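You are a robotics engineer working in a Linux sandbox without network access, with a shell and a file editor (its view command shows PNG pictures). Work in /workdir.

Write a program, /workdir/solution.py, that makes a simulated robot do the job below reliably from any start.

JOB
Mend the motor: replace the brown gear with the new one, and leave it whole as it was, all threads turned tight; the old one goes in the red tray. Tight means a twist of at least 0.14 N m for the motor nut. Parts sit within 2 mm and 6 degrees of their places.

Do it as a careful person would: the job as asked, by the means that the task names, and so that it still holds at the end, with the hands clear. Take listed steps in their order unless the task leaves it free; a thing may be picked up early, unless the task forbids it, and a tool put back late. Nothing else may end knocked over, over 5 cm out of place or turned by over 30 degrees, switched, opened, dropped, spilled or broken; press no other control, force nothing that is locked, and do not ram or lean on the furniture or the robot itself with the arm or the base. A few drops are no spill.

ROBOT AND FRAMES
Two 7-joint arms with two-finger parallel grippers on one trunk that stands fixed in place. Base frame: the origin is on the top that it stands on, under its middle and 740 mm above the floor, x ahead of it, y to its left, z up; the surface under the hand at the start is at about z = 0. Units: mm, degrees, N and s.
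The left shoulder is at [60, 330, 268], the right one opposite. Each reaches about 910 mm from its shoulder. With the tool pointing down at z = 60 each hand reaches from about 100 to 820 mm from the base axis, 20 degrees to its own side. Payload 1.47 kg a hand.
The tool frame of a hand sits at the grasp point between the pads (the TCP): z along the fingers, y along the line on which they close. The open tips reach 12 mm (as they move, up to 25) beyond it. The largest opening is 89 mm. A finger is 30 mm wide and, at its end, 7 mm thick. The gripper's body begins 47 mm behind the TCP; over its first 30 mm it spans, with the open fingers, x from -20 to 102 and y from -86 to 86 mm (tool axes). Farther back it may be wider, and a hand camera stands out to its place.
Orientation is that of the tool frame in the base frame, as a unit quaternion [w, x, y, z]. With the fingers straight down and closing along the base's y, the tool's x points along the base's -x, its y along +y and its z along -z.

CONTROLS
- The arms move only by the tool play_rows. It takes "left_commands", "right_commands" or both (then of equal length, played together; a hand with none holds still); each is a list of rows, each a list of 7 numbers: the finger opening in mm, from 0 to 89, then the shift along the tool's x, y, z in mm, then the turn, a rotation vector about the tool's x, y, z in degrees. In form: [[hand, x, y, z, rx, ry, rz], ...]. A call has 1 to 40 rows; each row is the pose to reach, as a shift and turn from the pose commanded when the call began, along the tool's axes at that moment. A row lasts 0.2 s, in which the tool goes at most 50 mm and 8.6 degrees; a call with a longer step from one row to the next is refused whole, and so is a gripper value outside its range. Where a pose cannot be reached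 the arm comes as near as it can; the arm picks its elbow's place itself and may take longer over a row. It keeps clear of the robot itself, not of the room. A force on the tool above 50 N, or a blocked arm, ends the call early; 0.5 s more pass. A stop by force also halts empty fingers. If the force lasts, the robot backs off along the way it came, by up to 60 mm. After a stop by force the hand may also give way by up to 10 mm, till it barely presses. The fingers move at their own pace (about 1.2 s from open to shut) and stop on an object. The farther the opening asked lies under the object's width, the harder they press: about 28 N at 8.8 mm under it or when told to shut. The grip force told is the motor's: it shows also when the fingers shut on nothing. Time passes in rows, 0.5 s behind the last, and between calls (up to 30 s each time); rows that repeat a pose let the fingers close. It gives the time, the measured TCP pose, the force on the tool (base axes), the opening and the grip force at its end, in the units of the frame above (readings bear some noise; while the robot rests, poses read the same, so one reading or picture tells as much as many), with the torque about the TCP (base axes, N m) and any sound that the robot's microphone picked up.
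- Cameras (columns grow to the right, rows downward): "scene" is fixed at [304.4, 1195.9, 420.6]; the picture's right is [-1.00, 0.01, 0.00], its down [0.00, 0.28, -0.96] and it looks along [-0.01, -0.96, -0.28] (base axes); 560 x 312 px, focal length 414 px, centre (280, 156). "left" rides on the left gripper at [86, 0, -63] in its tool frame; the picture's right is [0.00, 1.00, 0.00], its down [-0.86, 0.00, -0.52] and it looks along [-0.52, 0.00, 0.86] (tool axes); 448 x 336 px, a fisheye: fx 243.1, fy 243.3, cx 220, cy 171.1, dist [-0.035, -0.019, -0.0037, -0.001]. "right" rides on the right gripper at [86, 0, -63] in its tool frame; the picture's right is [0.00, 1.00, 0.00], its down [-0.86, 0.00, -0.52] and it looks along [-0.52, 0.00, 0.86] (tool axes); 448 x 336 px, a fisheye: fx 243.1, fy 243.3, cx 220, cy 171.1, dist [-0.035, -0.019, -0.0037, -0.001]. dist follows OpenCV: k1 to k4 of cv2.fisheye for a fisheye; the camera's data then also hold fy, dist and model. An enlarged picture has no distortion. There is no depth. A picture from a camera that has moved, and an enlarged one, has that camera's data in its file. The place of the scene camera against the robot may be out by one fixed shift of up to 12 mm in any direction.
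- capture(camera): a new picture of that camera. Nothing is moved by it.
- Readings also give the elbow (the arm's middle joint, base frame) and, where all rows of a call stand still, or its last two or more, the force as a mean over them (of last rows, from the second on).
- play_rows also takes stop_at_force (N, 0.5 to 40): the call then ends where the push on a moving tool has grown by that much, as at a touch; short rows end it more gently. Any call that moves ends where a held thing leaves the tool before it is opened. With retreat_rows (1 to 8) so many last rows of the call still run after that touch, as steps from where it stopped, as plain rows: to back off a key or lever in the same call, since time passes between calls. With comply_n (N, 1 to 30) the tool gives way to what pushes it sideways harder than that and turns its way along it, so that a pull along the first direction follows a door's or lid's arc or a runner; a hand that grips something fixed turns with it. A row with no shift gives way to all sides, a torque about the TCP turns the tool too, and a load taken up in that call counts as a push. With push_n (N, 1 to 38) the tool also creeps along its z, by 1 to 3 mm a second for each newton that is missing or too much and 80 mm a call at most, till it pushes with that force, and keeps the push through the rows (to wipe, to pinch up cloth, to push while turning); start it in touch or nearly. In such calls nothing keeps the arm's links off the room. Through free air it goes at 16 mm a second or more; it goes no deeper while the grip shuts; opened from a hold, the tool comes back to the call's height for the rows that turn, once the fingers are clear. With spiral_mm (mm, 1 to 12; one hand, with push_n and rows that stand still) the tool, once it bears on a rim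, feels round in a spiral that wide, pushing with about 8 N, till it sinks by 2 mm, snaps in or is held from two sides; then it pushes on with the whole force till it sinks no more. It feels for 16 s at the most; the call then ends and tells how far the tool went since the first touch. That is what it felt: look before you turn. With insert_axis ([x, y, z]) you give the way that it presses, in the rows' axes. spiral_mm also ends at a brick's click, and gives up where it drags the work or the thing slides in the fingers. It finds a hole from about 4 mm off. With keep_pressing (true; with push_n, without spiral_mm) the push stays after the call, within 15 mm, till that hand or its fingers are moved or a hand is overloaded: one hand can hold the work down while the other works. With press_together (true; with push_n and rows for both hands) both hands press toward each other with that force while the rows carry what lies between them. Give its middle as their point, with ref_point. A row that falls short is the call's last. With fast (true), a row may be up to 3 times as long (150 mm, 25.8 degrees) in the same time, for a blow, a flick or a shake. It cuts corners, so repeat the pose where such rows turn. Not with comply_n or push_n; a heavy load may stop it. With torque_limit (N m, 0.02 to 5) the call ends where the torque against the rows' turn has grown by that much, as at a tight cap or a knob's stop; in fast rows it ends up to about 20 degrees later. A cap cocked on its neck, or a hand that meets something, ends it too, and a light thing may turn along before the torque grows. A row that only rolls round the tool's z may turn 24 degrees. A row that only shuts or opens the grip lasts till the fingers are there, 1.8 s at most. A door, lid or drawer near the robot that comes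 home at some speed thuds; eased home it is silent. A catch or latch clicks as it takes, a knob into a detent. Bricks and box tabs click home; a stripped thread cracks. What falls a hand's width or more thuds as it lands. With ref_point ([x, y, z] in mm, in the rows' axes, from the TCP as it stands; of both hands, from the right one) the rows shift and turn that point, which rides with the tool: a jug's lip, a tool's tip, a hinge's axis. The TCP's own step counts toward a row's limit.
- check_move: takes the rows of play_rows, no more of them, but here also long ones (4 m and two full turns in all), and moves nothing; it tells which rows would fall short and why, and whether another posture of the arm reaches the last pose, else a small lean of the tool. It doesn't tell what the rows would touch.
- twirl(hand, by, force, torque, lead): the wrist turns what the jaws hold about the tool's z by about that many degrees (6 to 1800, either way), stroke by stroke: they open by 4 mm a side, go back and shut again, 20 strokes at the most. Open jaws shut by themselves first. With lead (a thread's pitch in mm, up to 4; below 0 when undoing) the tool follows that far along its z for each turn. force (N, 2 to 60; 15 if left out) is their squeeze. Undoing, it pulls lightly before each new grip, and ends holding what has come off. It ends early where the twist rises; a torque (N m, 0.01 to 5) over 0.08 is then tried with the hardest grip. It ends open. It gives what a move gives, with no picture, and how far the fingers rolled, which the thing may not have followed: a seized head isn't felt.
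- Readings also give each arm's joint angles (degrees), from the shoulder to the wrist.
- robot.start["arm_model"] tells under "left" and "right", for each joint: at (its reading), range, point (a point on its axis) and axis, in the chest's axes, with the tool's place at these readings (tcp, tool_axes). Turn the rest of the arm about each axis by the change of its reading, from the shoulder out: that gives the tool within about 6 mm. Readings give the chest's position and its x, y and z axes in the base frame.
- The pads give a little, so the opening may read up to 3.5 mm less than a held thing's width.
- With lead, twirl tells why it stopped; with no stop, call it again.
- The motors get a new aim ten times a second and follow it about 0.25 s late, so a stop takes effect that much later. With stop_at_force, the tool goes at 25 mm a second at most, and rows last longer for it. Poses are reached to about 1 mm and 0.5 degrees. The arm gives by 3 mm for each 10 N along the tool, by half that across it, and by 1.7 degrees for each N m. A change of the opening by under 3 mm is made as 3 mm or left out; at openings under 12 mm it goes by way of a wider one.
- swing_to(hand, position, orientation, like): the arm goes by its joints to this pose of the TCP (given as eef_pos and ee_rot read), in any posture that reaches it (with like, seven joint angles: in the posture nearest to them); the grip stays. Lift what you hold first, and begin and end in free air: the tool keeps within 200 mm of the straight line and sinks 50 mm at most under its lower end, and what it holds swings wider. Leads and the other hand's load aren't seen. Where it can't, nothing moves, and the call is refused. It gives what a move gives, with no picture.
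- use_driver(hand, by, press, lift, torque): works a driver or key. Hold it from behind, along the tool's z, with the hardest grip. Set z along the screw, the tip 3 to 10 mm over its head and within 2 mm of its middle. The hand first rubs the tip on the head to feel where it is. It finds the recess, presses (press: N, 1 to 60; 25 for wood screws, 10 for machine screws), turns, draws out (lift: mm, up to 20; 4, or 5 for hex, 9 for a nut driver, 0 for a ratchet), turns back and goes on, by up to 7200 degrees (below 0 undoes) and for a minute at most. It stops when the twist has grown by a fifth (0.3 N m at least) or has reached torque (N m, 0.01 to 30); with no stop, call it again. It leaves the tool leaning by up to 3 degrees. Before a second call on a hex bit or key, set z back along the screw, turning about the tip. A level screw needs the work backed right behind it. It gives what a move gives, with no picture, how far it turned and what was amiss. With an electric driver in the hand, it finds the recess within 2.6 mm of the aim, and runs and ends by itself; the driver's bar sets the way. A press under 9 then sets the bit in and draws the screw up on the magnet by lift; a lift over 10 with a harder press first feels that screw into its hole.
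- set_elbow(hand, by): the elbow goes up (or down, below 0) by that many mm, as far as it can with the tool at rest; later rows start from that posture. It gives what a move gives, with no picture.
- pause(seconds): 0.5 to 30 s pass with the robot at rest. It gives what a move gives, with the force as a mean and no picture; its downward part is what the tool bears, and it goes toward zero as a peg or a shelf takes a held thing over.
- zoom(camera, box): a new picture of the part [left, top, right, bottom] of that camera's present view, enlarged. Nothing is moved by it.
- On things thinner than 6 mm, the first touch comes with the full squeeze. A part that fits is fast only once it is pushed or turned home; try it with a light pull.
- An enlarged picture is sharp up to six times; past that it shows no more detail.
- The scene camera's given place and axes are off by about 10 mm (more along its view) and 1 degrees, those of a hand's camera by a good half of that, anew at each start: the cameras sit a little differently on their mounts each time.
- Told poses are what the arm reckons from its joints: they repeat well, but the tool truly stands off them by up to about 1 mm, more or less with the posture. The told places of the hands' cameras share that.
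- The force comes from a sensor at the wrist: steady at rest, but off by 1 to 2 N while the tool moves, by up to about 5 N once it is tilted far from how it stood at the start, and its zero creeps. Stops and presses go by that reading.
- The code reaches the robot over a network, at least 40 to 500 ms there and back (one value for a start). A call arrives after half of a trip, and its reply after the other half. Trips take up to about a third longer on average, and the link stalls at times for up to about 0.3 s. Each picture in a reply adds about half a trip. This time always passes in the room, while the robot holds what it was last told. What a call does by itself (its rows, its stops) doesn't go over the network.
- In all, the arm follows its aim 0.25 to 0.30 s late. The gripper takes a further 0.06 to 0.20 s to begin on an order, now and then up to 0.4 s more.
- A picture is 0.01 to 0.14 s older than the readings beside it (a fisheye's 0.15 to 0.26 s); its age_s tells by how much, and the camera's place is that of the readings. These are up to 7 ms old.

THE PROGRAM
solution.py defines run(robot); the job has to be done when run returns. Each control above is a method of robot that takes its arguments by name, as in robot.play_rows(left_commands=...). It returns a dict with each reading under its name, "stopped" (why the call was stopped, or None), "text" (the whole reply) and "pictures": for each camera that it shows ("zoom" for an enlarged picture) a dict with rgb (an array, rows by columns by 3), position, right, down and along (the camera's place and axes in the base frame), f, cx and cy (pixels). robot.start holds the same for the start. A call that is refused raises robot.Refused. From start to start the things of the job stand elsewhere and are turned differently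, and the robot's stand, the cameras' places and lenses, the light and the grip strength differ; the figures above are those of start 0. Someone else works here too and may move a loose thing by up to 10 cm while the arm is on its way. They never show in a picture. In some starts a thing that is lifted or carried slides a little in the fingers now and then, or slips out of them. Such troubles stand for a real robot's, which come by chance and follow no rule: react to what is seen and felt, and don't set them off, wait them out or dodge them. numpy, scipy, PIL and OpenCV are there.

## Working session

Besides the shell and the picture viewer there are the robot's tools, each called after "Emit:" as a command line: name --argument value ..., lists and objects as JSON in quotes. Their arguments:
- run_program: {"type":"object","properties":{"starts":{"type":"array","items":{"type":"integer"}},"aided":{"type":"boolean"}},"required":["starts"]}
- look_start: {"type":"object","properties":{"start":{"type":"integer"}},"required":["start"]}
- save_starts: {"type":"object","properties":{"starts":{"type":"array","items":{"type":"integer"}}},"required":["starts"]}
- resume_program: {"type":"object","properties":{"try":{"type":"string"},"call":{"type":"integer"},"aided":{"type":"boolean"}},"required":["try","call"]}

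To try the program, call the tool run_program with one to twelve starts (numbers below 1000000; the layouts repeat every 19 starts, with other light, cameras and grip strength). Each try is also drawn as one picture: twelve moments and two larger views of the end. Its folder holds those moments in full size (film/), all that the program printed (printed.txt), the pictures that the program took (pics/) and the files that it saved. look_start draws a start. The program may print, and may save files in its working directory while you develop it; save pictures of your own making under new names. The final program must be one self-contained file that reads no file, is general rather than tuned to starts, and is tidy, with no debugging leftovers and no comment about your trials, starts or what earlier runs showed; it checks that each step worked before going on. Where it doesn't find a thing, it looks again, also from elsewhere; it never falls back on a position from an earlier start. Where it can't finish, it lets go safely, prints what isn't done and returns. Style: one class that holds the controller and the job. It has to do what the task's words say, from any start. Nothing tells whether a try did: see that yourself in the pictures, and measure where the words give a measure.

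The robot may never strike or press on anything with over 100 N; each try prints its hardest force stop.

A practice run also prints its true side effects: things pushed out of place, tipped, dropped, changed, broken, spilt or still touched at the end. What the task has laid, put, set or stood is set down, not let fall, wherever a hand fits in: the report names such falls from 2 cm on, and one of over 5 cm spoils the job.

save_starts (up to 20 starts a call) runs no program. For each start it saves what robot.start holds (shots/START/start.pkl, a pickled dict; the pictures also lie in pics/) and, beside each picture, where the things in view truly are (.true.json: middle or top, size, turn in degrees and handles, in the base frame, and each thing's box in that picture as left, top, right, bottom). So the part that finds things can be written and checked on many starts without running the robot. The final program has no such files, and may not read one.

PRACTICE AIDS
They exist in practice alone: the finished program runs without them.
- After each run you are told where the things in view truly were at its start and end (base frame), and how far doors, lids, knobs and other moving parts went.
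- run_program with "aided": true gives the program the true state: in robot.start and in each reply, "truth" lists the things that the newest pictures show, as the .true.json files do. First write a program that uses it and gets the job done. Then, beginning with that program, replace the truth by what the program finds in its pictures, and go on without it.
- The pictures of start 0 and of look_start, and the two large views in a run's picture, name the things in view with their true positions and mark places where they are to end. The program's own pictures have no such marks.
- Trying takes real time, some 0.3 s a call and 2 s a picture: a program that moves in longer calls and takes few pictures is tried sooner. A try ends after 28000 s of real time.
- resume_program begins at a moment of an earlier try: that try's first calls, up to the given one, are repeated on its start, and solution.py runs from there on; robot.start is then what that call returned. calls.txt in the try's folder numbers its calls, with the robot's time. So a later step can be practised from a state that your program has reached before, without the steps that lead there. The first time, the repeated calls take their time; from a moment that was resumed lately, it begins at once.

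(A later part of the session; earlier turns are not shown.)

```bash
cd /workdir && wc -l dev/main.py && sed -n 1,420p dev/main.py
```

```text
1149 dev/main.py
"""Mend the hub motor: strip it down to its gears, change the brown one and build it up again.

The left arm does the work, fingers down. Units are mm, degrees and N, in the robot's base frame.
A part's pose is [x, y, z, yaw, lean about x, lean about y] of the middle of its underside.
"""
import contextlib
from itertools import chain, product

import cv2
import numpy as np
from scipy.interpolate import NearestNDInterpolator
from scipy.optimize import least_squares
from scipy.spatial.transform import Rotation


def heading(degrees):
    return np.array([np.cos(np.radians(degrees)), np.sin(np.radians(degrees))])


def bearing_of(vector):
    return np.degrees(np.arctan2(vector[1], vector[0]))


def nearest(angle, period, wanted):
    """The angle, give or take whole periods, that lies closest to the wanted one."""
    return wanted + (angle - wanted + period / 2) % period - period / 2


def leaning(pose):
    return Rotation.from_rotvec([*pose[4:], 0], degrees=True)


def circle(radius, z, wall=0.0, at=(0.0, 0.0), count=48, arc=(0, 360), hole=False):
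    """Outline points: rows of x, y, z, the outward normal's x, y and the depth of the wall below."""
    out = heading(arc[0] + (np.arange(count) + 0.5) / count * (arc[1] - arc[0])).T
    return np.c_[at + radius * out, np.full(count, z), -out if hole else out, np.full(count, wall)]


def band(inner, outer, z, wall=0.0, at=(0.0, 0.0), count=48):
    return np.r_[circle(outer, z, wall, at, count), circle(inner, z, wall, at, count, hole=True)]


def flat(normal, distance, span, z, wall, count=8):
    return np.array([[*(distance * heading(normal) + s * heading(normal + 90)), z, *heading(normal), wall]
                     for s in np.linspace(*span, count)])


def hand_shape(opening):
    """Points on the fingers, the gripper's body and the wrist, in the tool's axes from between the fingertips."""
    fingers = [(x, side * (opening / 2 + out), -back) for x in (-16, -8, 0, 8, 16) for side in (-1, 1)
               for out, back in ((0, 0), (8, 0), (14, 30))]
    body = [(x, y, -72) for x in (-22, 20, 62, 104) for y in (-88, -44, 0, 44, 88)]
    wrist = [(*(55 * heading(a)), -back) for a in range(0, 360, 45) for back in (120, 170, 230, 290)]
    return np.array(fingers + body + wrist)


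BOARD_Z = 12.0
PAD = 8.0
AXLE_TOP = 137.0
PIN_CIRCLE = 27.0
PITCH = 1.25
TIGHT = 0.26    # N m, with a good margin over the 0.14 that the nut needs
SHOULDER = np.array([60.0, 330.0])
HANDOVER = np.array([300.0, 130.0, 430.0])  # where both hands can meet, high above everything
THIRDS, SIXTHS = range(0, 360, 120), range(0, 360, 60)

# Looks: the colour (tone) inside the outline, the turn after which it repeats (period) and the share
# of it that has to be seen. In the hand's shade the nut's top looks darker than its walls.
# Sizes: radius, height, the width between the fingers, the height of the fingertips over the
# underside (bite), that of the underside in the motor (seat) and where teeth or pins meet (mesh).
# The round parts have facets; turned by that angle (facet) off a corner, the fingers lie flat on two.
GEAR = dict(tone='blue', period=0, share=0.6, outline=band(6.22, 9.24, 12),
            radius=19, height=12, width=38, bite=2, seat=75, on='gear set', mesh=86.5)
PARTS = {
    'nut': dict(
        tone='dark', period=60, share=0.45,
        outline=np.vstack([flat(a, 9.5, (-4.4, 4.4), 15, 15) for a in SIXTHS] + [circle(6.25, 15, count=24)]),
        radius=11, height=15, width=19, bite=1.8, seat=127, on='shell'),
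    'shaded nut': dict(
        tone='dark', period=60, height=15,
        outline=np.vstack([flat(a, 9.5, (-4.4, 4.4), 15, wall) for a in SIXTHS for wall in (0, 15)])),
    'washer': dict(
        tone='red', period=0, share=0.52, outline=band(6.27, 12.45, 5, 5),
        radius=12.5, height=5, width=23.2, facet=22.5, bite=0.7, seat=122, on='shell'),
    'shell': dict(
        tone='dark', period=60, share=0.5,
        outline=np.vstack([circle(2.05, 78, 0, 17.5 * heading(a), 12) for a in SIXTHS]),
        radius=60, height=78, width=42.5, facet=15, bite=62, seat=44, on='bearing'),
    'bearing': dict(
        tone='red', period=0, share=0.6, outline=band(8.6, 11.75, 8),
        radius=14, height=8, width=27, facet=15, bite=0.7, seat=101, on='gear set'),
    'retainer': dict(
        tone='blue', period=120, share=0.33,
        outline=np.vstack([rows for a in THIRDS for rows in (
            circle(7.96, 3, 3, PIN_CIRCLE * heading(a), 20, (a - 135, a + 135)),
            circle(4.3, 3, 3, PIN_CIRCLE * heading(a), 16, hole=True),
            circle(10.95, 14, 14, count=8, arc=(a + 32, a + 88)),
            flat(a + 90, 4.9, (-19, -12), 3, 3, 6), flat(a - 90, 4.9, (12, 19), 3, 3, 6))]),
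        radius=35, height=14, width=20.3, facet=22.5, bite=7.4, seat=87, on='gear set', mesh=93.5),
    'new gear': GEAR,
    'brown gear': GEAR,
    'gear set': dict(
        tone='blue', period=120, share=0.3, radius=46, height=12, seat=75,
        outline=np.vstack([circle(9.24, 12, 0, PIN_CIRCLE * heading(a), 32) for a in THIRDS])),
}

# Poses from which the hand's camera overlooks the bench: x, y, z, yaw, pitch.
LOOKOUTS = [(420, 310, 400, -45, 20), (330, 250, 400, -135, 15), (450, 450, 380, -135, 15), (300, 430, 400, -45, 20)]
# The middles of the patches of the bench that are searched one by one.
PATCHES = [(250, 230), (470, 450), (470, 210), (230, 470), (470, 680), (690, 400)]


class MotorRepair:
    def __init__(self, robot):
        self.robot = robot
        self.now = robot.start
        self.aim, self.yaw, self.pitch, self.grip = self.tcp, 0.0, 0.0, 89.0
        self.turn = self.facing(0)  # the commanded rotation; aim is the commanded place
        self.drifted = False        # whether a stop has left these two only roughly known
        camera = robot.start['pictures']['left']
        self.lens = dict(camera, position=(camera['position'] - self.tcp) @ self.axes,
                         **{key: camera[key] @ self.axes for key in ('right', 'down', 'along')})
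        self.mount = np.zeros(6)    # how the camera sits off its told place: shift and turn
        self.home = None            # the tool's yaw with the camera facing from the motor to the tray
        self.motor = None           # the axle's x, y
        self.tray = None            # the tray's x, y, yaw
        self.middle = None          # halfway between these two
        self.relief = NearestNDInterpolator([[0, 0]], [0])  # how high the things of the bench stand at an x, y
        self.overviews = []         # how the bench looked at first, and before the present step
        self.good_gears = []        # the places of the two gears that stay
        self.blocked = []           # yaws at which the fingers met something since the last good grip
        self.misses = []            # places at which the part of the present step was misjudged
        self.built_yaw = {}         # how parts were turned in the motor
        self.spots = {}             # where parts are to be parked
        self.lying = {}             # the poses of the parts that are out of their seats
        self.fallen = set()         # those that slipped and have not been set down since
        self.held = None            # the part in the fingers,
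        self.offset = None          # its place along the tool's axes
        self.twist = 0.0            # its yaw against the tool's
        self.empty = 0.0            # and the opening below which it is gone

    # ------------------------------------------------------------------ moving

    @property
    def tcp(self):
        return np.array(self.now['left_eef_pos'], float)

    @property
    def axes(self):
        return Rotation.from_quat(np.roll(self.now['left_ee_rot'], -1)).as_matrix()

    @property
    def force(self):
        return np.array(self.now['left_wrist_force'], float)

    @property
    def ahead(self):
        """The level direction from the fingers to the camera's side."""
        return heading(self.yaw + 180)

    @property
    def hang(self):
        """From the TCP to the underside of the held part."""
        return self.facing(self.yaw).apply(self.offset)

    @staticmethod
    def facing(yaw, pitch=0.0):
        return Rotation.from_euler('ZY', [yaw, 180 + pitch], degrees=True)

    @staticmethod
    def reach_of_tips(opening):
        return np.interp(opening, [0, 19, 30, 38, 45, 55, 70, 89], [24.7, 25.3, 25, 24.5, 23.8, 22.3, 18.9, 12.5])

    @staticmethod
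    def handy(yaw, period, xy, bias=0.0):
        """Of the yaws that grip alike, the one nearest to the middle of the wrist's free range there."""
        return nearest(yaw, period, bearing_of(xy[:2] - SHOULDER) - 150 + bias)

    def move(self, *legs, **guards):
        """Play legs, each a dict of the xy, z, yaw, pitch and grip to reach, with the step and turn of a row.

        An empty leg is a row of standing still. Tells whether the arm got there without a stop.
        """
        poses, at, yaw, pitch, grip = [], self.aim, self.yaw, self.pitch, self.grip
        for leg in legs:
            to = np.r_[leg.get('xy', at)[:2], leg.get('z', at[2])]
            roll, nod, grip = leg.get('yaw', yaw) - yaw, leg.get('pitch', pitch) - pitch, leg.get('grip', grip)
            way = np.linalg.norm(to - at)
            turn = leg.get('turn', 23.5 if way < abs(roll) / 25 and nod == pitch == 0 else 8.4)
            count = int(np.ceil(max(way / leg.get('step', 40), np.hypot(roll, nod) / turn, 0.5) - 1e-6))
            poses += [(grip, at + s * (to - at), yaw + s * roll, pitch + s * nod) for s in np.arange(1, count + 1) / count]
            _, at, yaw, pitch = poses[-1]
        for first in range(0, len(poses), 40):
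            batch, start, yaw, pitch = poses[first:first + 40], self.aim, self.yaw, self.pitch
            back = self.turn.inv()
            rows = [np.r_[g, back.apply(p - self.aim), (back * self.facing(y, n)).as_rotvec(degrees=True)].tolist()
                    for g, p, y, n in batch]
            self.now = self.robot.play_rows(left_commands=rows, **guards)
            self.grip, self.aim, self.yaw, self.pitch = batch[-1]
            self.turn = self.facing(self.yaw, self.pitch)
            stopped = bool(self.now['stopped']) or np.linalg.norm(self.aim - self.tcp) > 12
            plumb = (yaw, pitch) == (self.yaw, self.pitch) and np.linalg.norm((self.aim - self.tcp)[:2]) < 2.5
            if stopped and 'stop_at_force' in guards and plumb:
                self.aim = np.r_[self.aim[:2], self.tcp[2]]
            elif stopped or 'push_n' in guards:
                self.take_stock((yaw + self.yaw) / 2)
            self.check_grip(start)
            if stopped:
                return False
        return True

    def take_stock(self, rough_yaw):
        """After a stop, the pose that the arm is in counts as the commanded one."""
        self.aim, self.turn, self.drifted = self.tcp, Rotation.from_matrix(self.axes), True
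        self.yaw = nearest(bearing_of(self.axes[:, 1]) - 90, 360, rough_yaw)
        pitch = np.degrees(np.arcsin(self.axes[2, 0]))
        self.pitch = pitch if abs(pitch) > 3 else 0.0

    def check_grip(self, start):
        """Notice when the held part has left the fingers on the way from start."""
        if not self.held or self.grip > 0:
            return
        part = PARTS[self.held]
        if self.now['stopped'] and not any(word in self.now['stopped'] for word in ('force', 'torque')):
            self.now = self.robot.pause(seconds=0.5)
        if self.now['left_gripper_width'] < self.empty:
            name, self.held, xy = self.held, None, (start + self.tcp)[:2] / 2
            self.lying[name] = np.r_[xy, part['seat'] if self.near_motor(xy, 35) else BOARD_Z, self.yaw + self.twist, 0, 0]
            self.fallen.add(name)
            self.move(dict(grip=part['width'] + 9))
            raise RuntimeError(f'the {name} slipped out of the fingers')

    def swing(self, x, y, z, yaw, pitch=0.0, like=None):
        """Go by the joints, into the posture with the elbow up unless another is given."""
        azimuth, start = bearing_of([x, y] - SHOULDER), self.aim
        like = like or [-azimuth - 15, -45, 15, 140, 10, 85, 175 + yaw - azimuth]
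        self.now = self.robot.swing_to(
            hand='left', position=[float(x), float(y), float(z)], like=[float(a) for a in like],
            orientation=np.roll(self.facing(yaw, pitch).as_quat(), 1).tolist())
        self.aim, self.yaw, self.pitch = np.array([x, y, z], float), yaw, pitch
        self.turn, self.drifted = self.facing(yaw, pitch), bool(self.now['stopped'])
        if self.drifted:
            self.take_stock(yaw)
        self.check_grip(start)
        if self.drifted:
            raise RuntimeError('the arm did not reach its pose')

    def walled(self, xy, reach):
        """Whether tall things may stand within that reach of a place."""
        return self.relief(xy[:2] + circle(reach, 0)[:, :2]).max() > 60

    def travel(self, xy, z, yaw=None, **more):
        """Go to a pose, above everything and round the arm's post, and come to rest. Near tall things, feel the way down."""
        yaw = self.yaw if yaw is None else yaw
        turning, tight = abs(yaw - self.yaw) > 35, self.walled(xy, 60)
        short, halfway = np.linalg.norm(xy[:2] - self.aim[:2]) < 45, (xy[:2] + self.aim[:2]) / 2 - SHOULDER
        level = AXLE_TOP + 12 + (-self.hang[2] if self.held else 25)
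        if tight or turning and (self.walled(xy, 90) or self.walled(self.aim, 90)):
            level = 250
        if short and not self.drifted and not turning:
            level = min(level, self.aim[2])
        level = max(level, z)
        legs = [dict(z=level, step=30), {}] if self.aim[2] < level - 1 else []
        if self.drifted:
            self.move(*legs, {})
            with contextlib.suppress(self.robot.Refused):
                self.swing(*self.aim, self.yaw, self.pitch, like=list(self.now['left_joint angles']))
            legs = []
        if turning and self.pitch == 0:
            legs.append(dict(yaw=yaw))
        if not short and np.linalg.norm(halfway) < 165:
            legs.append(dict(xy=SHOULDER + 210 * heading(bearing_of(halfway)), z=level))
        legs.append(dict(xy=xy, z=level, yaw=yaw, pitch=0.0, **more))
        if level > z and not tight:
            legs += [{}, dict(z=z, step=30)]
        if not (self.move(*legs, {}, {}) and (self.aim[2] < z + 1 or self.move(dict(z=z, step=5), {}, stop_at_force=4))):
            self.blocked.append(yaw)
            raise RuntimeError('the arm was stopped on its way')
        self.drifted = np.linalg.norm(self.aim - self.tcp) > 1.8

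    def move_right(self, grip, shift=(0, 0, 0), roll=0):
        """Shift the right hand along the base's axes and roll it about its own z."""
        way = Rotation.from_quat(np.roll(self.now['right_ee_rot'], -1)).inv().apply(shift)
        count = int(max(np.linalg.norm(way) / 35, roll / 20)) + 1
        self.now = self.robot.play_rows(right_commands=[[grip, *(s * way).tolist(), 0, 0, s * roll]
                                                        for s in np.linspace(0, 1, count + 1)[1:].tolist()])

    def clear_right_hand(self):
        self.move_right(20, np.array([300.0, -220.0, 430.0]) - self.now['right_eef_pos'])

    def height_at(self, points, name):
        """How high the bench and the things on it, but for this part, stand under the points."""
        towers = [(self.motor, 60, 104), (self.motor, 22, AXLE_TOP), (SHOULDER, 65, 330)]
        for other, pose in self.lying.items():
            top = pose[2] + PARTS[other]['height']
            if other != name:
                towers += [(pose, 22, top), (pose, 60, top - 18)] if other == 'shell' else [(pose, PARTS[other]['radius'], top)]
        xy = points[..., :2]
        return np.max([self.relief(xy).reshape(xy.shape[:-1])]
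                      + [top * (np.linalg.norm(xy - at[:2], axis=-1) < radius + 2) for at, radius, top in towers], axis=0)

    def roomiest(self, name, grips, step, opening, shifts=(0,), pitch=0.0):
        """The place for the fingertips and the yaw that leave the hand most room; grips are places with their usual yaws.

        Earlier grips are preferred; so are few steps off the usual yaw. Shifts along the pads make room for the fingers.
        A pitched hand should not lean toward the shoulder, where the arm folds up.
        """
        options = []
        for (rank, (place, usual)), turn, shift in product(enumerate(grips), range(0, 360, step), shifts):
            yaw = self.handy(usual + turn, 360, place, -25)
            if abs(yaw - self.handy(0, 1, place, -25)) < 166:
                tips = place + np.r_[shift * heading(yaw + 180), 0]
                points = place + self.facing(yaw, pitch).apply(hand_shape(opening))
                points[points[:, 2] < place[2] + 40] += tips - place
                inward = 0.3 - np.cos(np.radians(yaw - bearing_of(place[:2] - SHOULDER)))
                cost = (np.maximum(self.height_at(points, name) - points[:, 2], 0).sum() + 3 * rank + abs(shift)
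                        + abs(yaw - usual) / 20 + 3 * pitch * max(inward, 0)
                        + 60 * sum(abs(nearest(yaw - met, 180, 0)) < 20 for met in self.blocked))
                options.append((cost, tips, yaw))
        return min(options, key=lambda option: option[0])[1:]

    def open_places(self, name):
        """Level places on the board among the parked parts, the widest first."""
        grid = self.plane(self.middle, BOARD_Z, 120, 3)
        level = np.pad(self.height_at(grid, name) == BOARD_Z, 1).astype(np.uint8)
        room = cv2.distanceTransform(level, cv2.DIST_L2, 5)[1:-1, 1:-1]
        best = (room == cv2.dilate(room, np.ones((7, 7)))) & (room > 0.75 * room.max())
        return grid[best][np.argsort(-room[best])]

    # ------------------------------------------------------------------ seeing

    @staticmethod
    def in_camera(picture, points, mount):
        axes = np.c_[picture['right'], picture['down'], picture['along']]
        return ((points - picture['position']) @ axes - mount[:3]) @ Rotation.from_rotvec(mount[3:], degrees=True).as_matrix()

    def project(self, picture, points):
        q = self.in_camera(picture, points, self.mount)
        if picture.get('model') == 'fisheye':
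            off = np.hypot(q[..., 0], q[..., 1]) + 1e-9
            angle = np.arctan2(off, q[..., 2])
            scale = np.where(angle < 1.3, angle * np.polyval(np.r_[picture['dist'][::-1], 1], angle ** 2), 9) / off
        else:
            scale = 1 / np.maximum(q[..., 2], 1e-3)
        return q[..., :2] * scale[..., None] * [picture['f'], picture.get('fy', picture['f'])] + [picture['cx'], picture['cy']]

    def sample(self, picture, image, points):
        """The image's values at a 2-d array of points in space; NaN outside of the picture."""
        pixels = np.clip(self.project(picture, points) - 0.5, -9, 9999).astype(np.float32)
        return cv2.remap(image, pixels[..., 0], pixels[..., 1], cv2.INTER_LINEAR, borderValue=(np.nan,) * 3)

    @staticmethod
    def plane(middle, z, half, step, yaw=0.0):
        """A square grid of points on a level plane; its columns run toward yaw."""
        ticks = np.arange(-half, half + step / 2, step)
        xy = middle[:2] + ticks[None, :, None] * heading(yaw) + ticks[:, None, None] * heading(yaw + 90)
        return np.dstack([xy, np.full(xy.shape[:2], z)])

    @staticmethod
    def tone(picture, name):
        """How red, blue, brown or dark each pixel is, whatever the light."""
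        colour = cv2.GaussianBlur(picture['rgb'].astype(np.float32), (0, 0), 0.8)
        (r, g, b), total = cv2.split(colour), colour.sum(axis=2) + 30
        if name == 'dark':
            return -0.3 * np.log(colour.max(axis=2) + 8)
        return {'red': r - np.maximum(g, b), 'blue': b - (r + 2 * g) / 3, 'brown': r - b}[name] / total

    def wide(self):
        return self.robot.capture(camera='left')['pictures']['left']

    def close_up(self, point, radius):
        """An enlarged picture that holds a ball of that radius round the point."""
        camera = dict(self.lens, position=self.tcp + self.axes @ self.lens['position'],
                      **{key: self.axes @ self.lens[key] for key in ('right', 'down', 'along')})
        size = np.array(self.lens['rgb'].shape[1::-1], float)
        half = np.clip(1.1 * camera['f'] * radius / np.linalg.norm(point - camera['position']), size[0] / 12, size[1] / 2.2)
        middle = np.clip(self.project(camera, point), half + 0.01, size - half - 0.01)
        return self.robot.zoom(camera='left', box=np.r_[middle - half, middle + half].tolist())['pictures']['zoom']

    @staticmethod
    def silhouette(part, pose, eye):
        """The part's outline as seen from the eye: walls that face it end at their lower edge."""
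        outline = part['outline']
        turn = (leaning(pose) * Rotation.from_euler('z', pose[3], degrees=True)).as_matrix()
        points, normals = outline[:, :3] @ turn.T + pose[:3], outline[:, 3:5] @ turn[:, :2].T
        facing = np.sum(normals * (eye - points), axis=1) > 0
        return points - np.outer(facing * outline[:, 5], turn[:, 2]), normals

    def matches(self, picture, name, guess, reach):
        """Try the outline at all yaws and all level shifts within reach: the best few as (score, pose), best first."""
        part, step = PARTS[name], 0.6
        eye = picture['position'] + np.c_[picture['right'], picture['down'], picture['along']] @ self.mount[:3]
        z = guess[2] + part['outline'][:, 2].mean()
        poses = [np.r_[guess[:3], guess[3] + turn, guess[4:]] for turn in np.arange(-part['period'] / 2, part['period'] / 2 + 0.1, 3)]
        outlines = [self.silhouette(part, pose, eye) for pose in poses]
        cells = [np.round(((eye + (p - eye) * (z - eye[2]) / (p[:, 2:] - eye[2]))[:, :2] - guess[:2]) / step).astype(int)
                 for p, _ in outlines]
        rim, shift = np.abs(cells).max(), int(reach / step)
        above = self.sample(picture, self.tone(picture, part['tone']), self.plane(guess, z, (rim + shift) * step, step))
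        fall = np.nan_to_num(np.dstack(np.gradient(-cv2.GaussianBlur(above, (0, 0), 1))[::-1]))
        fall /= np.maximum(np.linalg.norm(fall, axis=2, keepdims=True), 0.04)
        scores = []
        for cell, (_, normals) in zip(cells, outlines):
            stencil = np.zeros((2 * rim + 1, 2 * rim + 1, 2), np.float32)
            np.add.at(stencil, (cell[:, 1] + rim, cell[:, 0] + rim), normals[:, :2] / len(cell))
            scores.append(cv2.matchTemplate(fall, stencil, cv2.TM_CCORR))
        score, turn = np.max(scores, axis=0), np.argmax(scores, axis=0)
        peaks = np.argwhere(score == cv2.dilate(score, np.ones((25, 25))))
        return [(score[i, j], poses[turn[i, j]] + step * np.array([j - shift, i - shift, 0, 0, 0, 0]))
                for i, j in peaks[np.argsort(-score[tuple(peaks.T)])[:4]]]

    def edges(self, picture, image, part, pose, span, grain):
        """The edge pixel near each outline point, and the direction across it in grains a pixel (zero if none)."""
        points, normals = self.silhouette(part, pose, picture['position'])
        normals = grain * normals
        steps = np.arange(-span - 0.3, span + 0.31, 0.05)
        profile = self.sample(picture, image, points[:, None] + steps[:, None] * normals[:, None])
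        windows = np.lib.stride_tricks.sliding_window_view(np.nan_to_num(-np.diff(profile)), 12, axis=1)
        first = windows.sum(axis=2).argmax(axis=1)
        slopes = windows[np.arange(len(points)), first]
```

```bash
cd /workdir && cp dev/final_v2.py solution.py && sed -n 420,800p dev/main.py
```

```text
        slopes = windows[np.arange(len(points)), first]
        weights = np.maximum(slopes, 0) ** 2 + 1e-12
        points = points + normals * (steps[first] + 0.05 * weights @ (np.arange(12) + 0.5) / weights.sum(axis=1))[:, None]
        pixels = self.project(picture, points)
        across = (self.project(picture, points + np.cross([0, 0, 0.1], normals)) - pixels)[:, ::-1] * [1, -1]
        per_grain = 10 * np.sum(across * (self.project(picture, points + 0.1 * normals) - pixels), axis=1)
        return pixels, across * ((slopes.sum(axis=1) > 0.07) / (per_grain + 1e-12))[:, None]

    def fit(self, picture, name, guess, reach, loose):
        """The pose at which the outline lies best on the picture's edges, and the share of it that does.

        A loose fit finds height and lean too. Lengths across edges count in grains: a mm, or more from afar.
        Colours bleed a little, so all their edges may lie in or out by one common amount.
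        """
        part = PARTS[name]
        image = self.tone(picture, part['tone'])
        _, pose = self.matches(picture, name, guess, reach)[0]
        free = np.diag([1, 1, loose, part['period'] > 0, loose, loose]).astype(float)
        grain = max(1.0, np.linalg.norm(pose[:3] + [0, 0, part['height']] - picture['position']) / 190)

        def misfit(change):
            points, _ = self.silhouette(part, pose + free @ change[:6], picture['position'])
            bleed = change[6] * across.any(axis=1) * (part['tone'] != 'dark')
            off = np.sum((self.project(picture, points) - pixels) * across, axis=1)
            return np.r_[off + bleed, 0.01 * change[:6], [0.3 * change[6]] * 4]

        for span in (1.4 / grain, 0.8, 0.4):
            pixels, across = self.edges(picture, image, part, pose, span, grain)
            result = least_squares(misfit, np.zeros(7), loss='cauchy', f_scale=span / 4)
            pose = pose + free @ result.x[:6]
        share = np.mean((np.abs(result.fun[:len(pixels)]) < 0.2) & across.any(axis=1))
        self.note(f'fit {name} loose={int(loose)} share={share:.2f}', pose, pose - guess)
        return pose, share

    def locate(self, name, guess, reach, loose=False):
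        """A part's pose from a close-up, or None. Even a loose part is taken as level at the guessed height if that fits."""
        part = PARTS[name]
        size = np.linalg.norm(part['outline'][:, :2], axis=1).max()
        picture = self.close_up(guess[:3] + [0, 0, part['outline'][:, 2].mean()], size + reach + 2)
        (pose, share), look = max(((self.fit(picture, look, np.r_[guess[:4], 0, 0], reach, False), look)
                                   for look in PARTS if look in (name, 'shaded ' + name)), key=lambda fit: fit[0][1])
        if loose:
            free, better = self.fit(picture, look, guess, reach, True)
            if better > share + (-0.05 if abs(free[2] - guess[2]) > 2.5 else 0.15):
                pose, share = free, better
        if share < part['share'] or part is GEAR and (self.brownness(picture, pose) > 0.11) != (name == 'brown gear'):
            return None
        return pose

    def brownness(self, picture, gear):
        value = np.nanmedian(self.sample(picture, self.tone(picture, 'brown'), circle(13.5, gear[2] + 12, at=gear[:2])[None, :, :3]))
        self.note('brownness', value)
        return value

    def upturned(self, retainer):
        """Whether the retainer's hub points down: then its rim is not all blue where it would be seen."""
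        picture = self.close_up(retainer[:3], 40)
        rim = retainer[:3] + leaning(retainer).apply(band(8, 9.8, 14)[:, :3])
        blue = self.sample(picture, self.tone(picture, 'blue'), rim[None])
        self.note('upturned', np.sort(blue.ravel())[::8])
        return np.mean(blue < 0.5 * np.percentile(blue, 75)) > 0.05

    def spot_tray(self, picture):
        """The x, y and yaw of the red square, or None."""
        grid = self.plane(picture['position'], BOARD_Z + 18, 500, 2.0)
        red = (np.nan_to_num(self.sample(picture, self.tone(picture, 'red'), grid)) > 0.2).astype(np.uint8)
        for contour in cv2.findContours(red, cv2.RETR_EXTERNAL, cv2.CHAIN_APPROX_NONE)[0]:
            middle, sides, yaw = cv2.minAreaRect(contour)
            if 44 < min(sides) and max(sides) < 62 and cv2.contourArea(contour) > 0.85 * sides[0] * sides[1]:
                return np.r_[grid[0, 0, :2] + 2 * np.array(middle), yaw]
        return None

    def bare_bench(self, picture):
        """A grid that runs from the motor toward the tray, where on it the board is bare, and where all is plain."""
        grid = self.plane(self.middle, BOARD_Z, 300, 2.0, self.home + 180)
        colour = self.sample(picture, cv2.GaussianBlur(picture['rgb'].astype(np.float32), (0, 0), 0.8), grid)
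        colour = np.log(np.nan_to_num(colour) + 10)
        light = colour.mean(axis=2)
        tint = colour - light[..., None]
        middle = len(grid) // 2
        grey = np.median(tint[middle - 10:middle + 30, middle - 35:middle + 35], axis=(0, 1))
        usual = cv2.medianBlur((light * 45).astype(np.uint8), 31) / 45
        even = (light - usual < 0.17) & (light - usual > -0.45) & (light > 3.4)
        bare = even & (np.abs(tint - grey).max(axis=2) < 0.1)
        bare[:middle - 68] = bare[middle + 69:] = False
        labels = cv2.connectedComponents(cv2.morphologyEx(bare.astype(np.uint8), cv2.MORPH_OPEN, np.ones((5, 5))), connectivity=4)[1]
        board = np.bincount(labels[middle - 10:middle + 30, middle - 35:middle + 35].ravel(), minlength=2)[1:].argmax() + 1
        plain = even & (cv2.morphologyEx(cv2.blur(tint, (3, 3)), cv2.MORPH_GRADIENT, np.ones((5, 5))).max(axis=2) < 0.15)
        return grid[..., :2], labels == board, plain

    def far_side(self, xy):
        """How far places lie beside the line from the motor to the tray, away from the robot."""
        across = heading(self.home + 90)
        return (xy - self.motor) @ across * np.sign((self.motor - SHOULDER) @ across)

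    def plan_spots(self, xy, bare, plain):
        """Parking places close to the motor, with room for the fingers; or None.

        The bulky shell goes beside the board if it can. The rest keep off the way from the motor to the tray.
        """
        along, aside = (xy - self.motor) @ heading(self.home + 180), self.far_side(xy)
        free = (np.hypot(along, aside) > 90) & (along > 0)
        cramped = np.where(bare, 120 - along, 290 - np.linalg.norm(xy - SHOULDER, axis=2))
        cost = along + 1.5 * np.abs(aside - 72) + 5 * np.maximum(cramped, 0)
        beside = plain & (aside < aside[bare].min() - 20)
        spots, by_size = {}, ('shell', 'retainer', 'bearing', 'washer', 'nut')
        for name, ground, z in [('shell', beside, 0)] + [(name, bare, BOARD_Z) for name in by_size]:
            radius = PARTS[name]['radius']
            room = 2 * cv2.distanceTransform(np.pad(ground & free, 1).astype(np.uint8), cv2.DIST_L2, 5)[1:-1, 1:-1]
            fits = room > radius + 2
            if name not in spots and fits.any():
                spots[name] = np.r_[xy[fits][(cost + 20 * np.maximum(min(radius + 22, 52) - room, 0))[fits].argmin()], z]
                free &= np.linalg.norm(xy - spots[name][:2], axis=2) > radius
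        return spots if len(spots) == 5 else None

    def map_bench(self, xy, bare):
        """Heights: the board, what stands on it, the motor's foot, the tray and, to be safe, a steep slope beyond the far edge."""
        board = cv2.fillConvexPoly(np.zeros(bare.shape, np.uint8), cv2.convexHull(cv2.findNonZero(bare.astype(np.uint8))), 1)
        heights = BOARD_Z * cv2.dilate(board, np.ones((7, 7))) + PAD * (cv2.erode(board, np.ones((5, 5))) & ~bare)
        squares = [26 * (np.abs((xy - at) @ np.c_[heading(yaw), heading(yaw + 90)]).max(axis=2) < half)
                   for at, yaw, half in ((self.motor, self.home, 68), (self.tray[:2], self.tray[2], 52))]
        beyond = self.far_side(xy) - self.far_side(xy[bare]).max()
        slope = 6 * (beyond - 22) * (beyond > 40)
        self.relief = NearestNDInterpolator(xy.reshape(-1, 2), np.max([heights, *squares, slope], axis=0).ravel())

    def overlook(self, lookout):
        """Go to a lookout, or to the usual one if it is out of reach."""
        if self.aim[2] < 220:
            self.move(dict(z=240))
        try:
            self.swing(*lookout)
        except self.robot.Refused:
            self.swing(*LOOKOUTS[0])
        self.move({} if self.held else dict(grip=89))

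    def overview(self):
        """A grid of places on the bench and their colours, always seen from the same pose."""
        self.overlook((*(self.middle - 50 * heading(self.home + 180)), 330, self.home, 25))
        picture, grid = self.close_up(np.r_[self.middle, 20], 240), self.plane(self.middle, 20, 280, 1.0)
        colour = self.sample(picture, cv2.GaussianBlur(picture['rgb'].astype(np.float32), (0, 0), 0.7), grid)
        return grid[..., :2], np.log(np.nan_to_num(colour) + 15)

    def newcomers(self):
        """The x, y and long direction of what has turned up on the bench during this step, the clearest first."""
        xy, now = self.overview()
        blur, changes = np.ones((3, 3)), []
        for _, before in self.overviews:
            before = before + np.median(now - before, axis=(0, 1))
            changes.append(np.maximum(now - cv2.dilate(before, blur), cv2.erode(before, blur) - now).max(axis=2))
        eye = self.tcp + self.axes @ self.lens['position']
        in_sight = [self.height_at(xy + (eye[:2] - xy) * (z - 20) / eye[2], None) < z for z in range(35, 140, 20)]
        change = np.min(changes, axis=0) * np.all(in_sight, axis=0)
        count, labels = cv2.connectedComponents(cv2.morphologyEx((change > 0.1).astype(np.uint8), cv2.MORPH_CLOSE, np.ones((5, 5))))
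        found = []
        for label in range(1, count):
            places, weights = xy[labels == label], np.clip(change[labels == label], 0.01, 0.5) ** 2
            if weights.sum() > 12:
                long = np.linalg.eigh(np.cov(places.T, aweights=weights))[1][:, 1]
                found.append((weights.sum(), np.average(places, axis=0, weights=weights), bearing_of(long)))
        self.note('newcomers', *[np.r_[w, at, a] for w, at, a in found])
        return [item[1:] for item in sorted(found, key=lambda item: -item[0])[:3]]

    def find_motor(self):
        for pose in self.search('shell', [PARTS['shell']['seat']]):
            self.motor, self.home = pose[:2], self.handy(0, 1, pose, 40)
            if self.calibrate():
                return
        raise RuntimeError('the motor was not found')

    def survey(self):
        """Find the tray and room to park the parts."""
        for lookout in LOOKOUTS:
            self.overlook(lookout)
            picture = self.wide()
            self.tray = self.spot_tray(picture)
            if self.tray is not None:
                self.home = self.handy(bearing_of(self.tray[:2] - self.motor), 180, self.motor)
                self.middle = (self.motor + self.tray[:2]) / 2
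                xy, bare, plain = self.bare_bench(picture)
                self.spots = self.plan_spots(xy, bare, plain)
                self.note('survey', self.motor, self.tray, self.home, self.spots and np.ravel(list(self.spots.values())))
                if self.spots:
                    self.map_bench(xy, bare)
                    return
        raise RuntimeError('the tray or room to park the parts was not found')

    def find_new_gear(self):
        sightings = (self.search('new gear', [BOARD_Z + PAD], near) for near in (self.middle, None))
        pose = self.first(chain(*sightings), 'the new gear was not found')
        self.spots['new gear'] = np.r_[pose[:2], BOARD_Z + PAD]
        self.lying['new gear'] = np.r_[self.spots['new gear'], 0, 0, 0]

    def calibrate(self):
        """Learn how the camera sits on the hand from views of the hub at several heights and yaws."""
        shell, sightings = PARTS['shell'], []
        for back, z, turn in ((0, 300, 0), (55, 195, 0), (0, 178, 0), (0, 178, -140)):
            self.travel(self.motor - back * heading(self.home + 180), z, self.home + turn)
            guess = np.r_[self.motor, shell['seat'], self.home, 0, 0]
            picture = self.close_up(guess[:3] + [0, 0, shell['height']], 36)
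            pose, share = self.fit(picture, 'shell', guess, 18, loose=True)
            if share < shell['share'] or abs(pose[2] - shell['seat']) > 20:
                return False
            top = pose[:3] + leaning(pose).apply([0, 0, shell['height']])
            sightings.append((picture, self.in_camera(picture, top, self.mount)))
            self.motor = top[:2] if len(sightings) == 1 else self.motor

        def misfit(x):
            top = np.r_[x[6:], shell['seat'] + shell['height']]
            errors = [self.in_camera(picture, top, x[:6]) - seen for picture, seen in sightings]
            return np.concatenate(errors + [x[:6] * np.repeat([0.06, 0.5], 3)])

        result = least_squares(misfit, np.r_[self.mount, self.motor])
        self.note('calibration', result.x, result.fun[:-6])
        if np.abs(result.fun[:-6]).max() > 1.0:
            return False
        self.mount, self.motor = result.x[:6], result.x[6:]
        return True

    def search(self, name, heights, near=None, reach=135):
        """Yields rough poses of a part with its underside at about one of these heights: near a place, or anywhere."""
        part, yaw = PARTS[name], self.built_yaw.get(name, 0)
        if near is None:
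            views = product(LOOKOUTS, np.array(PATCHES, float))
        else:
            views = [((*(near[:2] - 40 * heading(self.home + 180)), 340, self.home, 10), near[:2])]
        for lookout, patch in views:
            if np.linalg.norm(self.aim - lookout[:3]) > 1:
                self.overlook(lookout)
            picture = self.close_up(np.r_[patch, np.mean(heights) + part['height']], max(reach + 5, 80))
            found = [(score, pose) for z in heights for score, pose in self.matches(picture, name, np.r_[patch, z, yaw, 0, 0], reach)
                     if score > 0.2 and self.could_be(name, pose, picture['position'])]
            found.sort(key=lambda match: -match[0])
            self.note('search', name, patch, *[np.r_[score, pose[:3]] for score, pose in found[:4]])
            radius = min(part['radius'], 40) + 10
            fits = [self.fit(self.close_up(guess[:3] + [0, 0, part['height']], radius), name, guess, 6, loose=True)
                    for score, guess in found[:3] if score > 0.6 * found[0][0]]
            for pose, share in sorted(fits, key=lambda fit: -fit[1]):
                if (share > part['share'] and min(abs(pose[2] - np.array(heights))) < 25
                        and self.could_be(name, pose, picture['position'])):
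                    yield pose

    def could_be(self, name, pose, eye):
        """A sighting counts if it is in safe reach. A loose part has to rest on something, and not be another one."""
        if self.relief(pose[:2]) > 30:
            return False
        if name not in self.lying:
            return True
        alike = [at[:3] for other, at in self.lying.items() if other != name and PARTS[other]['tone'] == PARTS[name]['tone']]
        sight = (pose[:3] - eye) / np.linalg.norm(pose[:3] - eye)
        return (-20 < pose[2] < self.height_at(pose[:2] + circle(12, 0)[:, :2], name).max() + 20
                and all(np.linalg.norm(np.cross(at - eye, sight)) > 10 for at in alike + self.good_gears * (PARTS[name] is GEAR)))

    def find_in_motor(self, name, yaw):
        """Look at a part in its seat, which tells where the axle stands."""
        seat, turn = PARTS[name]['seat'], self.built_yaw.get(name, self.home)

        def view(xy, higher, reach):
            back, z = (72, 238) if self.held == 'shell' else (PIN_CIRCLE, 182)
            self.travel(xy[:2] - back * heading(yaw + 180), z + higher, yaw)
            return self.locate(name, np.r_[xy[:2], seat, turn, 0, 0], reach)

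        def views():
            yield view(self.motor, 0, 5)
            yield view(self.motor, 40, 14)
            for pose in chain(self.search(name, [seat], self.motor), self.search(name, [seat])):
                yield view(pose, 0, 6)

        pose = self.first(views(), f'the {name} was not found in the motor')
        self.motor = pose[:2]
        self.built_yaw.setdefault(name, pose[3])
        return pose

    def find_loose(self, name):
        """The pose of a part that is out of its seat: where it was last, else wherever it is now."""
        part, heights = PARTS[name], [BOARD_Z, 35, 60, 85, 105, 125]

        def view(guess):
            ground = self.height_at(guess[:2], name)
            if name != 'shell' and self.by_post(guess):
                pose = self.locate(name, np.r_[guess[:2], ground, guess[3:]], 12)
                return None if pose is None else self.tip_over(name, pose[:2], self.home)
            guess[2] = ground if abs(guess[2] - ground) < 3 else guess[2]
            _, yaw = self.plan_grip(name, guess)
            z = max(guess[2] + part['height'] + 75, AXLE_TOP + 40 if self.near_motor(guess, 150) else 125)
            self.travel(guess, z, yaw, grip=part['width'] + 10)
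            pose = self.locate(name, guess, 9, loose=True)
            if pose is None or not self.could_be(name, pose, self.tcp):
                return None
            if name == 'retainer' and pose[2] > ground + 4 and self.upturned(pose):
                self.turn_over(pose)
            doubted = sum(np.linalg.norm(pose[:2] - at[:2]) < 10 for at in self.misses) > 1
            if part['radius'] < 30 and (doubted or np.hypot(*pose[4:]) > 15):
                self.tip_over(name, pose[:2], bearing_of(pose[4:]))
                return None
            return None if doubted else pose

        def views():
            yield view(self.lying[name])
            yield from map(view, self.search(name, heights, self.lying[name]))
            for xy, long in self.newcomers():
                yield view(np.r_[xy, BOARD_Z, self.lying[name][3], 0, 0])
                yield from map(view, self.search(name, heights, xy, 35))
                if name != 'shell':
                    self.tip_over(name, xy, long)
            for xy in self.lying[name][:2] + circle(220, 0, count=7)[:, :2]:
                if self.relief(xy) < 200:
                    yield from map(view, self.search(name, heights[:2], xy))
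            yield from map(view, self.search(name, heights))
            self.misses = []

        self.lying[name] = self.first(views(), f'the {name} was not found')
        return self.lying[name]

    def find_tray(self):
        """The tray's middle, looked up anew."""
        def views():
            self.travel(self.tray[:2] - 70 * self.ahead, 220)
            yield self.spot_tray(self.wide())
            for lookout in LOOKOUTS:
                self.overlook(lookout)
                yield self.spot_tray(self.wide())

        self.tray = self.first(views(), 'the tray was not found')
        self.note('tray', self.tray)
        return self.tray[:2]

    @staticmethod
    def first(sightings, complaint):
        for sighting in sightings:
            if sighting is not None:
                return sighting
        raise RuntimeError(complaint)

    def near_motor(self, xy, distance):
        return np.linalg.norm(xy[:2] - self.motor) < distance

    def by_post(self, xy):
        """Whether a place on the bench is too near the arm's post for an upright hand."""
        return np.linalg.norm(xy[:2] - SHOULDER) < 175 and not self.near_motor(xy, 60)

    def check_hand(self):
        """Measure how the held part sits in the fingers; it has to sit level and near their middle."""
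        part = PARTS[self.held]
        pose = self.locate(self.held, np.r_[self.tcp + self.hang, self.yaw + self.twist, 0, 0], 9, loose=True)
        if pose is not None:
            seen = self.facing(self.yaw).inv().apply(pose[:3] - self.tcp)
            self.note('offset', seen, self.offset, pose[3] - self.yaw - self.twist)
            if np.linalg.norm(seen - self.offset) < 1.6:
                seen[0] = (seen[0] + self.offset[0]) / 2
            if abs(seen[1]) < 3 and abs(seen[2] - self.offset[2]) < 10:
                self.offset, self.twist = seen, pose[3] - self.yaw
                bite = seen[2] - self.reach_of_tips(part['width'])
                if np.hypot(*pose[4:]) < 3.5 and abs(seen[0]) < 6 and bite < (part['bite'] + part['height']) / 2:
                    return
        self.misses.append(self.spots[self.held])
        raise RuntimeError(f'the {self.held} has shifted in the fingers')

    # ------------------------------------------------------------------ handling

    def grasp(self, name, pose, xy, yaw, width=None, bite=None):
        """Grip a part with the hand at that place and yaw; by its usual width and bite unless others are given."""
        part = PARTS[name]
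        width, bite = width or part['width'], bite or part['bite']
        z = pose[2] + bite + self.reach_of_tips(width)
        self.travel(xy, self.aim[2], yaw, grip=width + 12)
        self.move(dict(z=z, step=5), stop_at_force=5)
        if self.aim[2] < z + max(2.5, part['height'] - part['bite'] - 4):
            self.move(dict(grip=0))
        if self.grip > 0 or abs(self.now['left_gripper_width'] - width) > 2.5:
            self.blocked.append(yaw)
            self.misses.append(pose)
            self.open_and_rise(width)
            raise RuntimeError(f'the {name} could not be gripped')
        self.held, self.twist, self.empty, self.blocked = name, pose[3] - yaw, width - 5, []
        upright = pose[:3] + leaning(pose).apply([0, 0, bite]) - [0, 0, bite]
        self.offset = self.facing(yaw).inv().apply(upright - self.tcp) * [1, 0, 1]

    def turn_over(self, pose):
        """Lift the upturned retainer by an eye. The right hand takes another eye, rolls it over and hands it back.

        That takes a grip along an arm with the camera outward, so any grip first brings it to its parking place.
```

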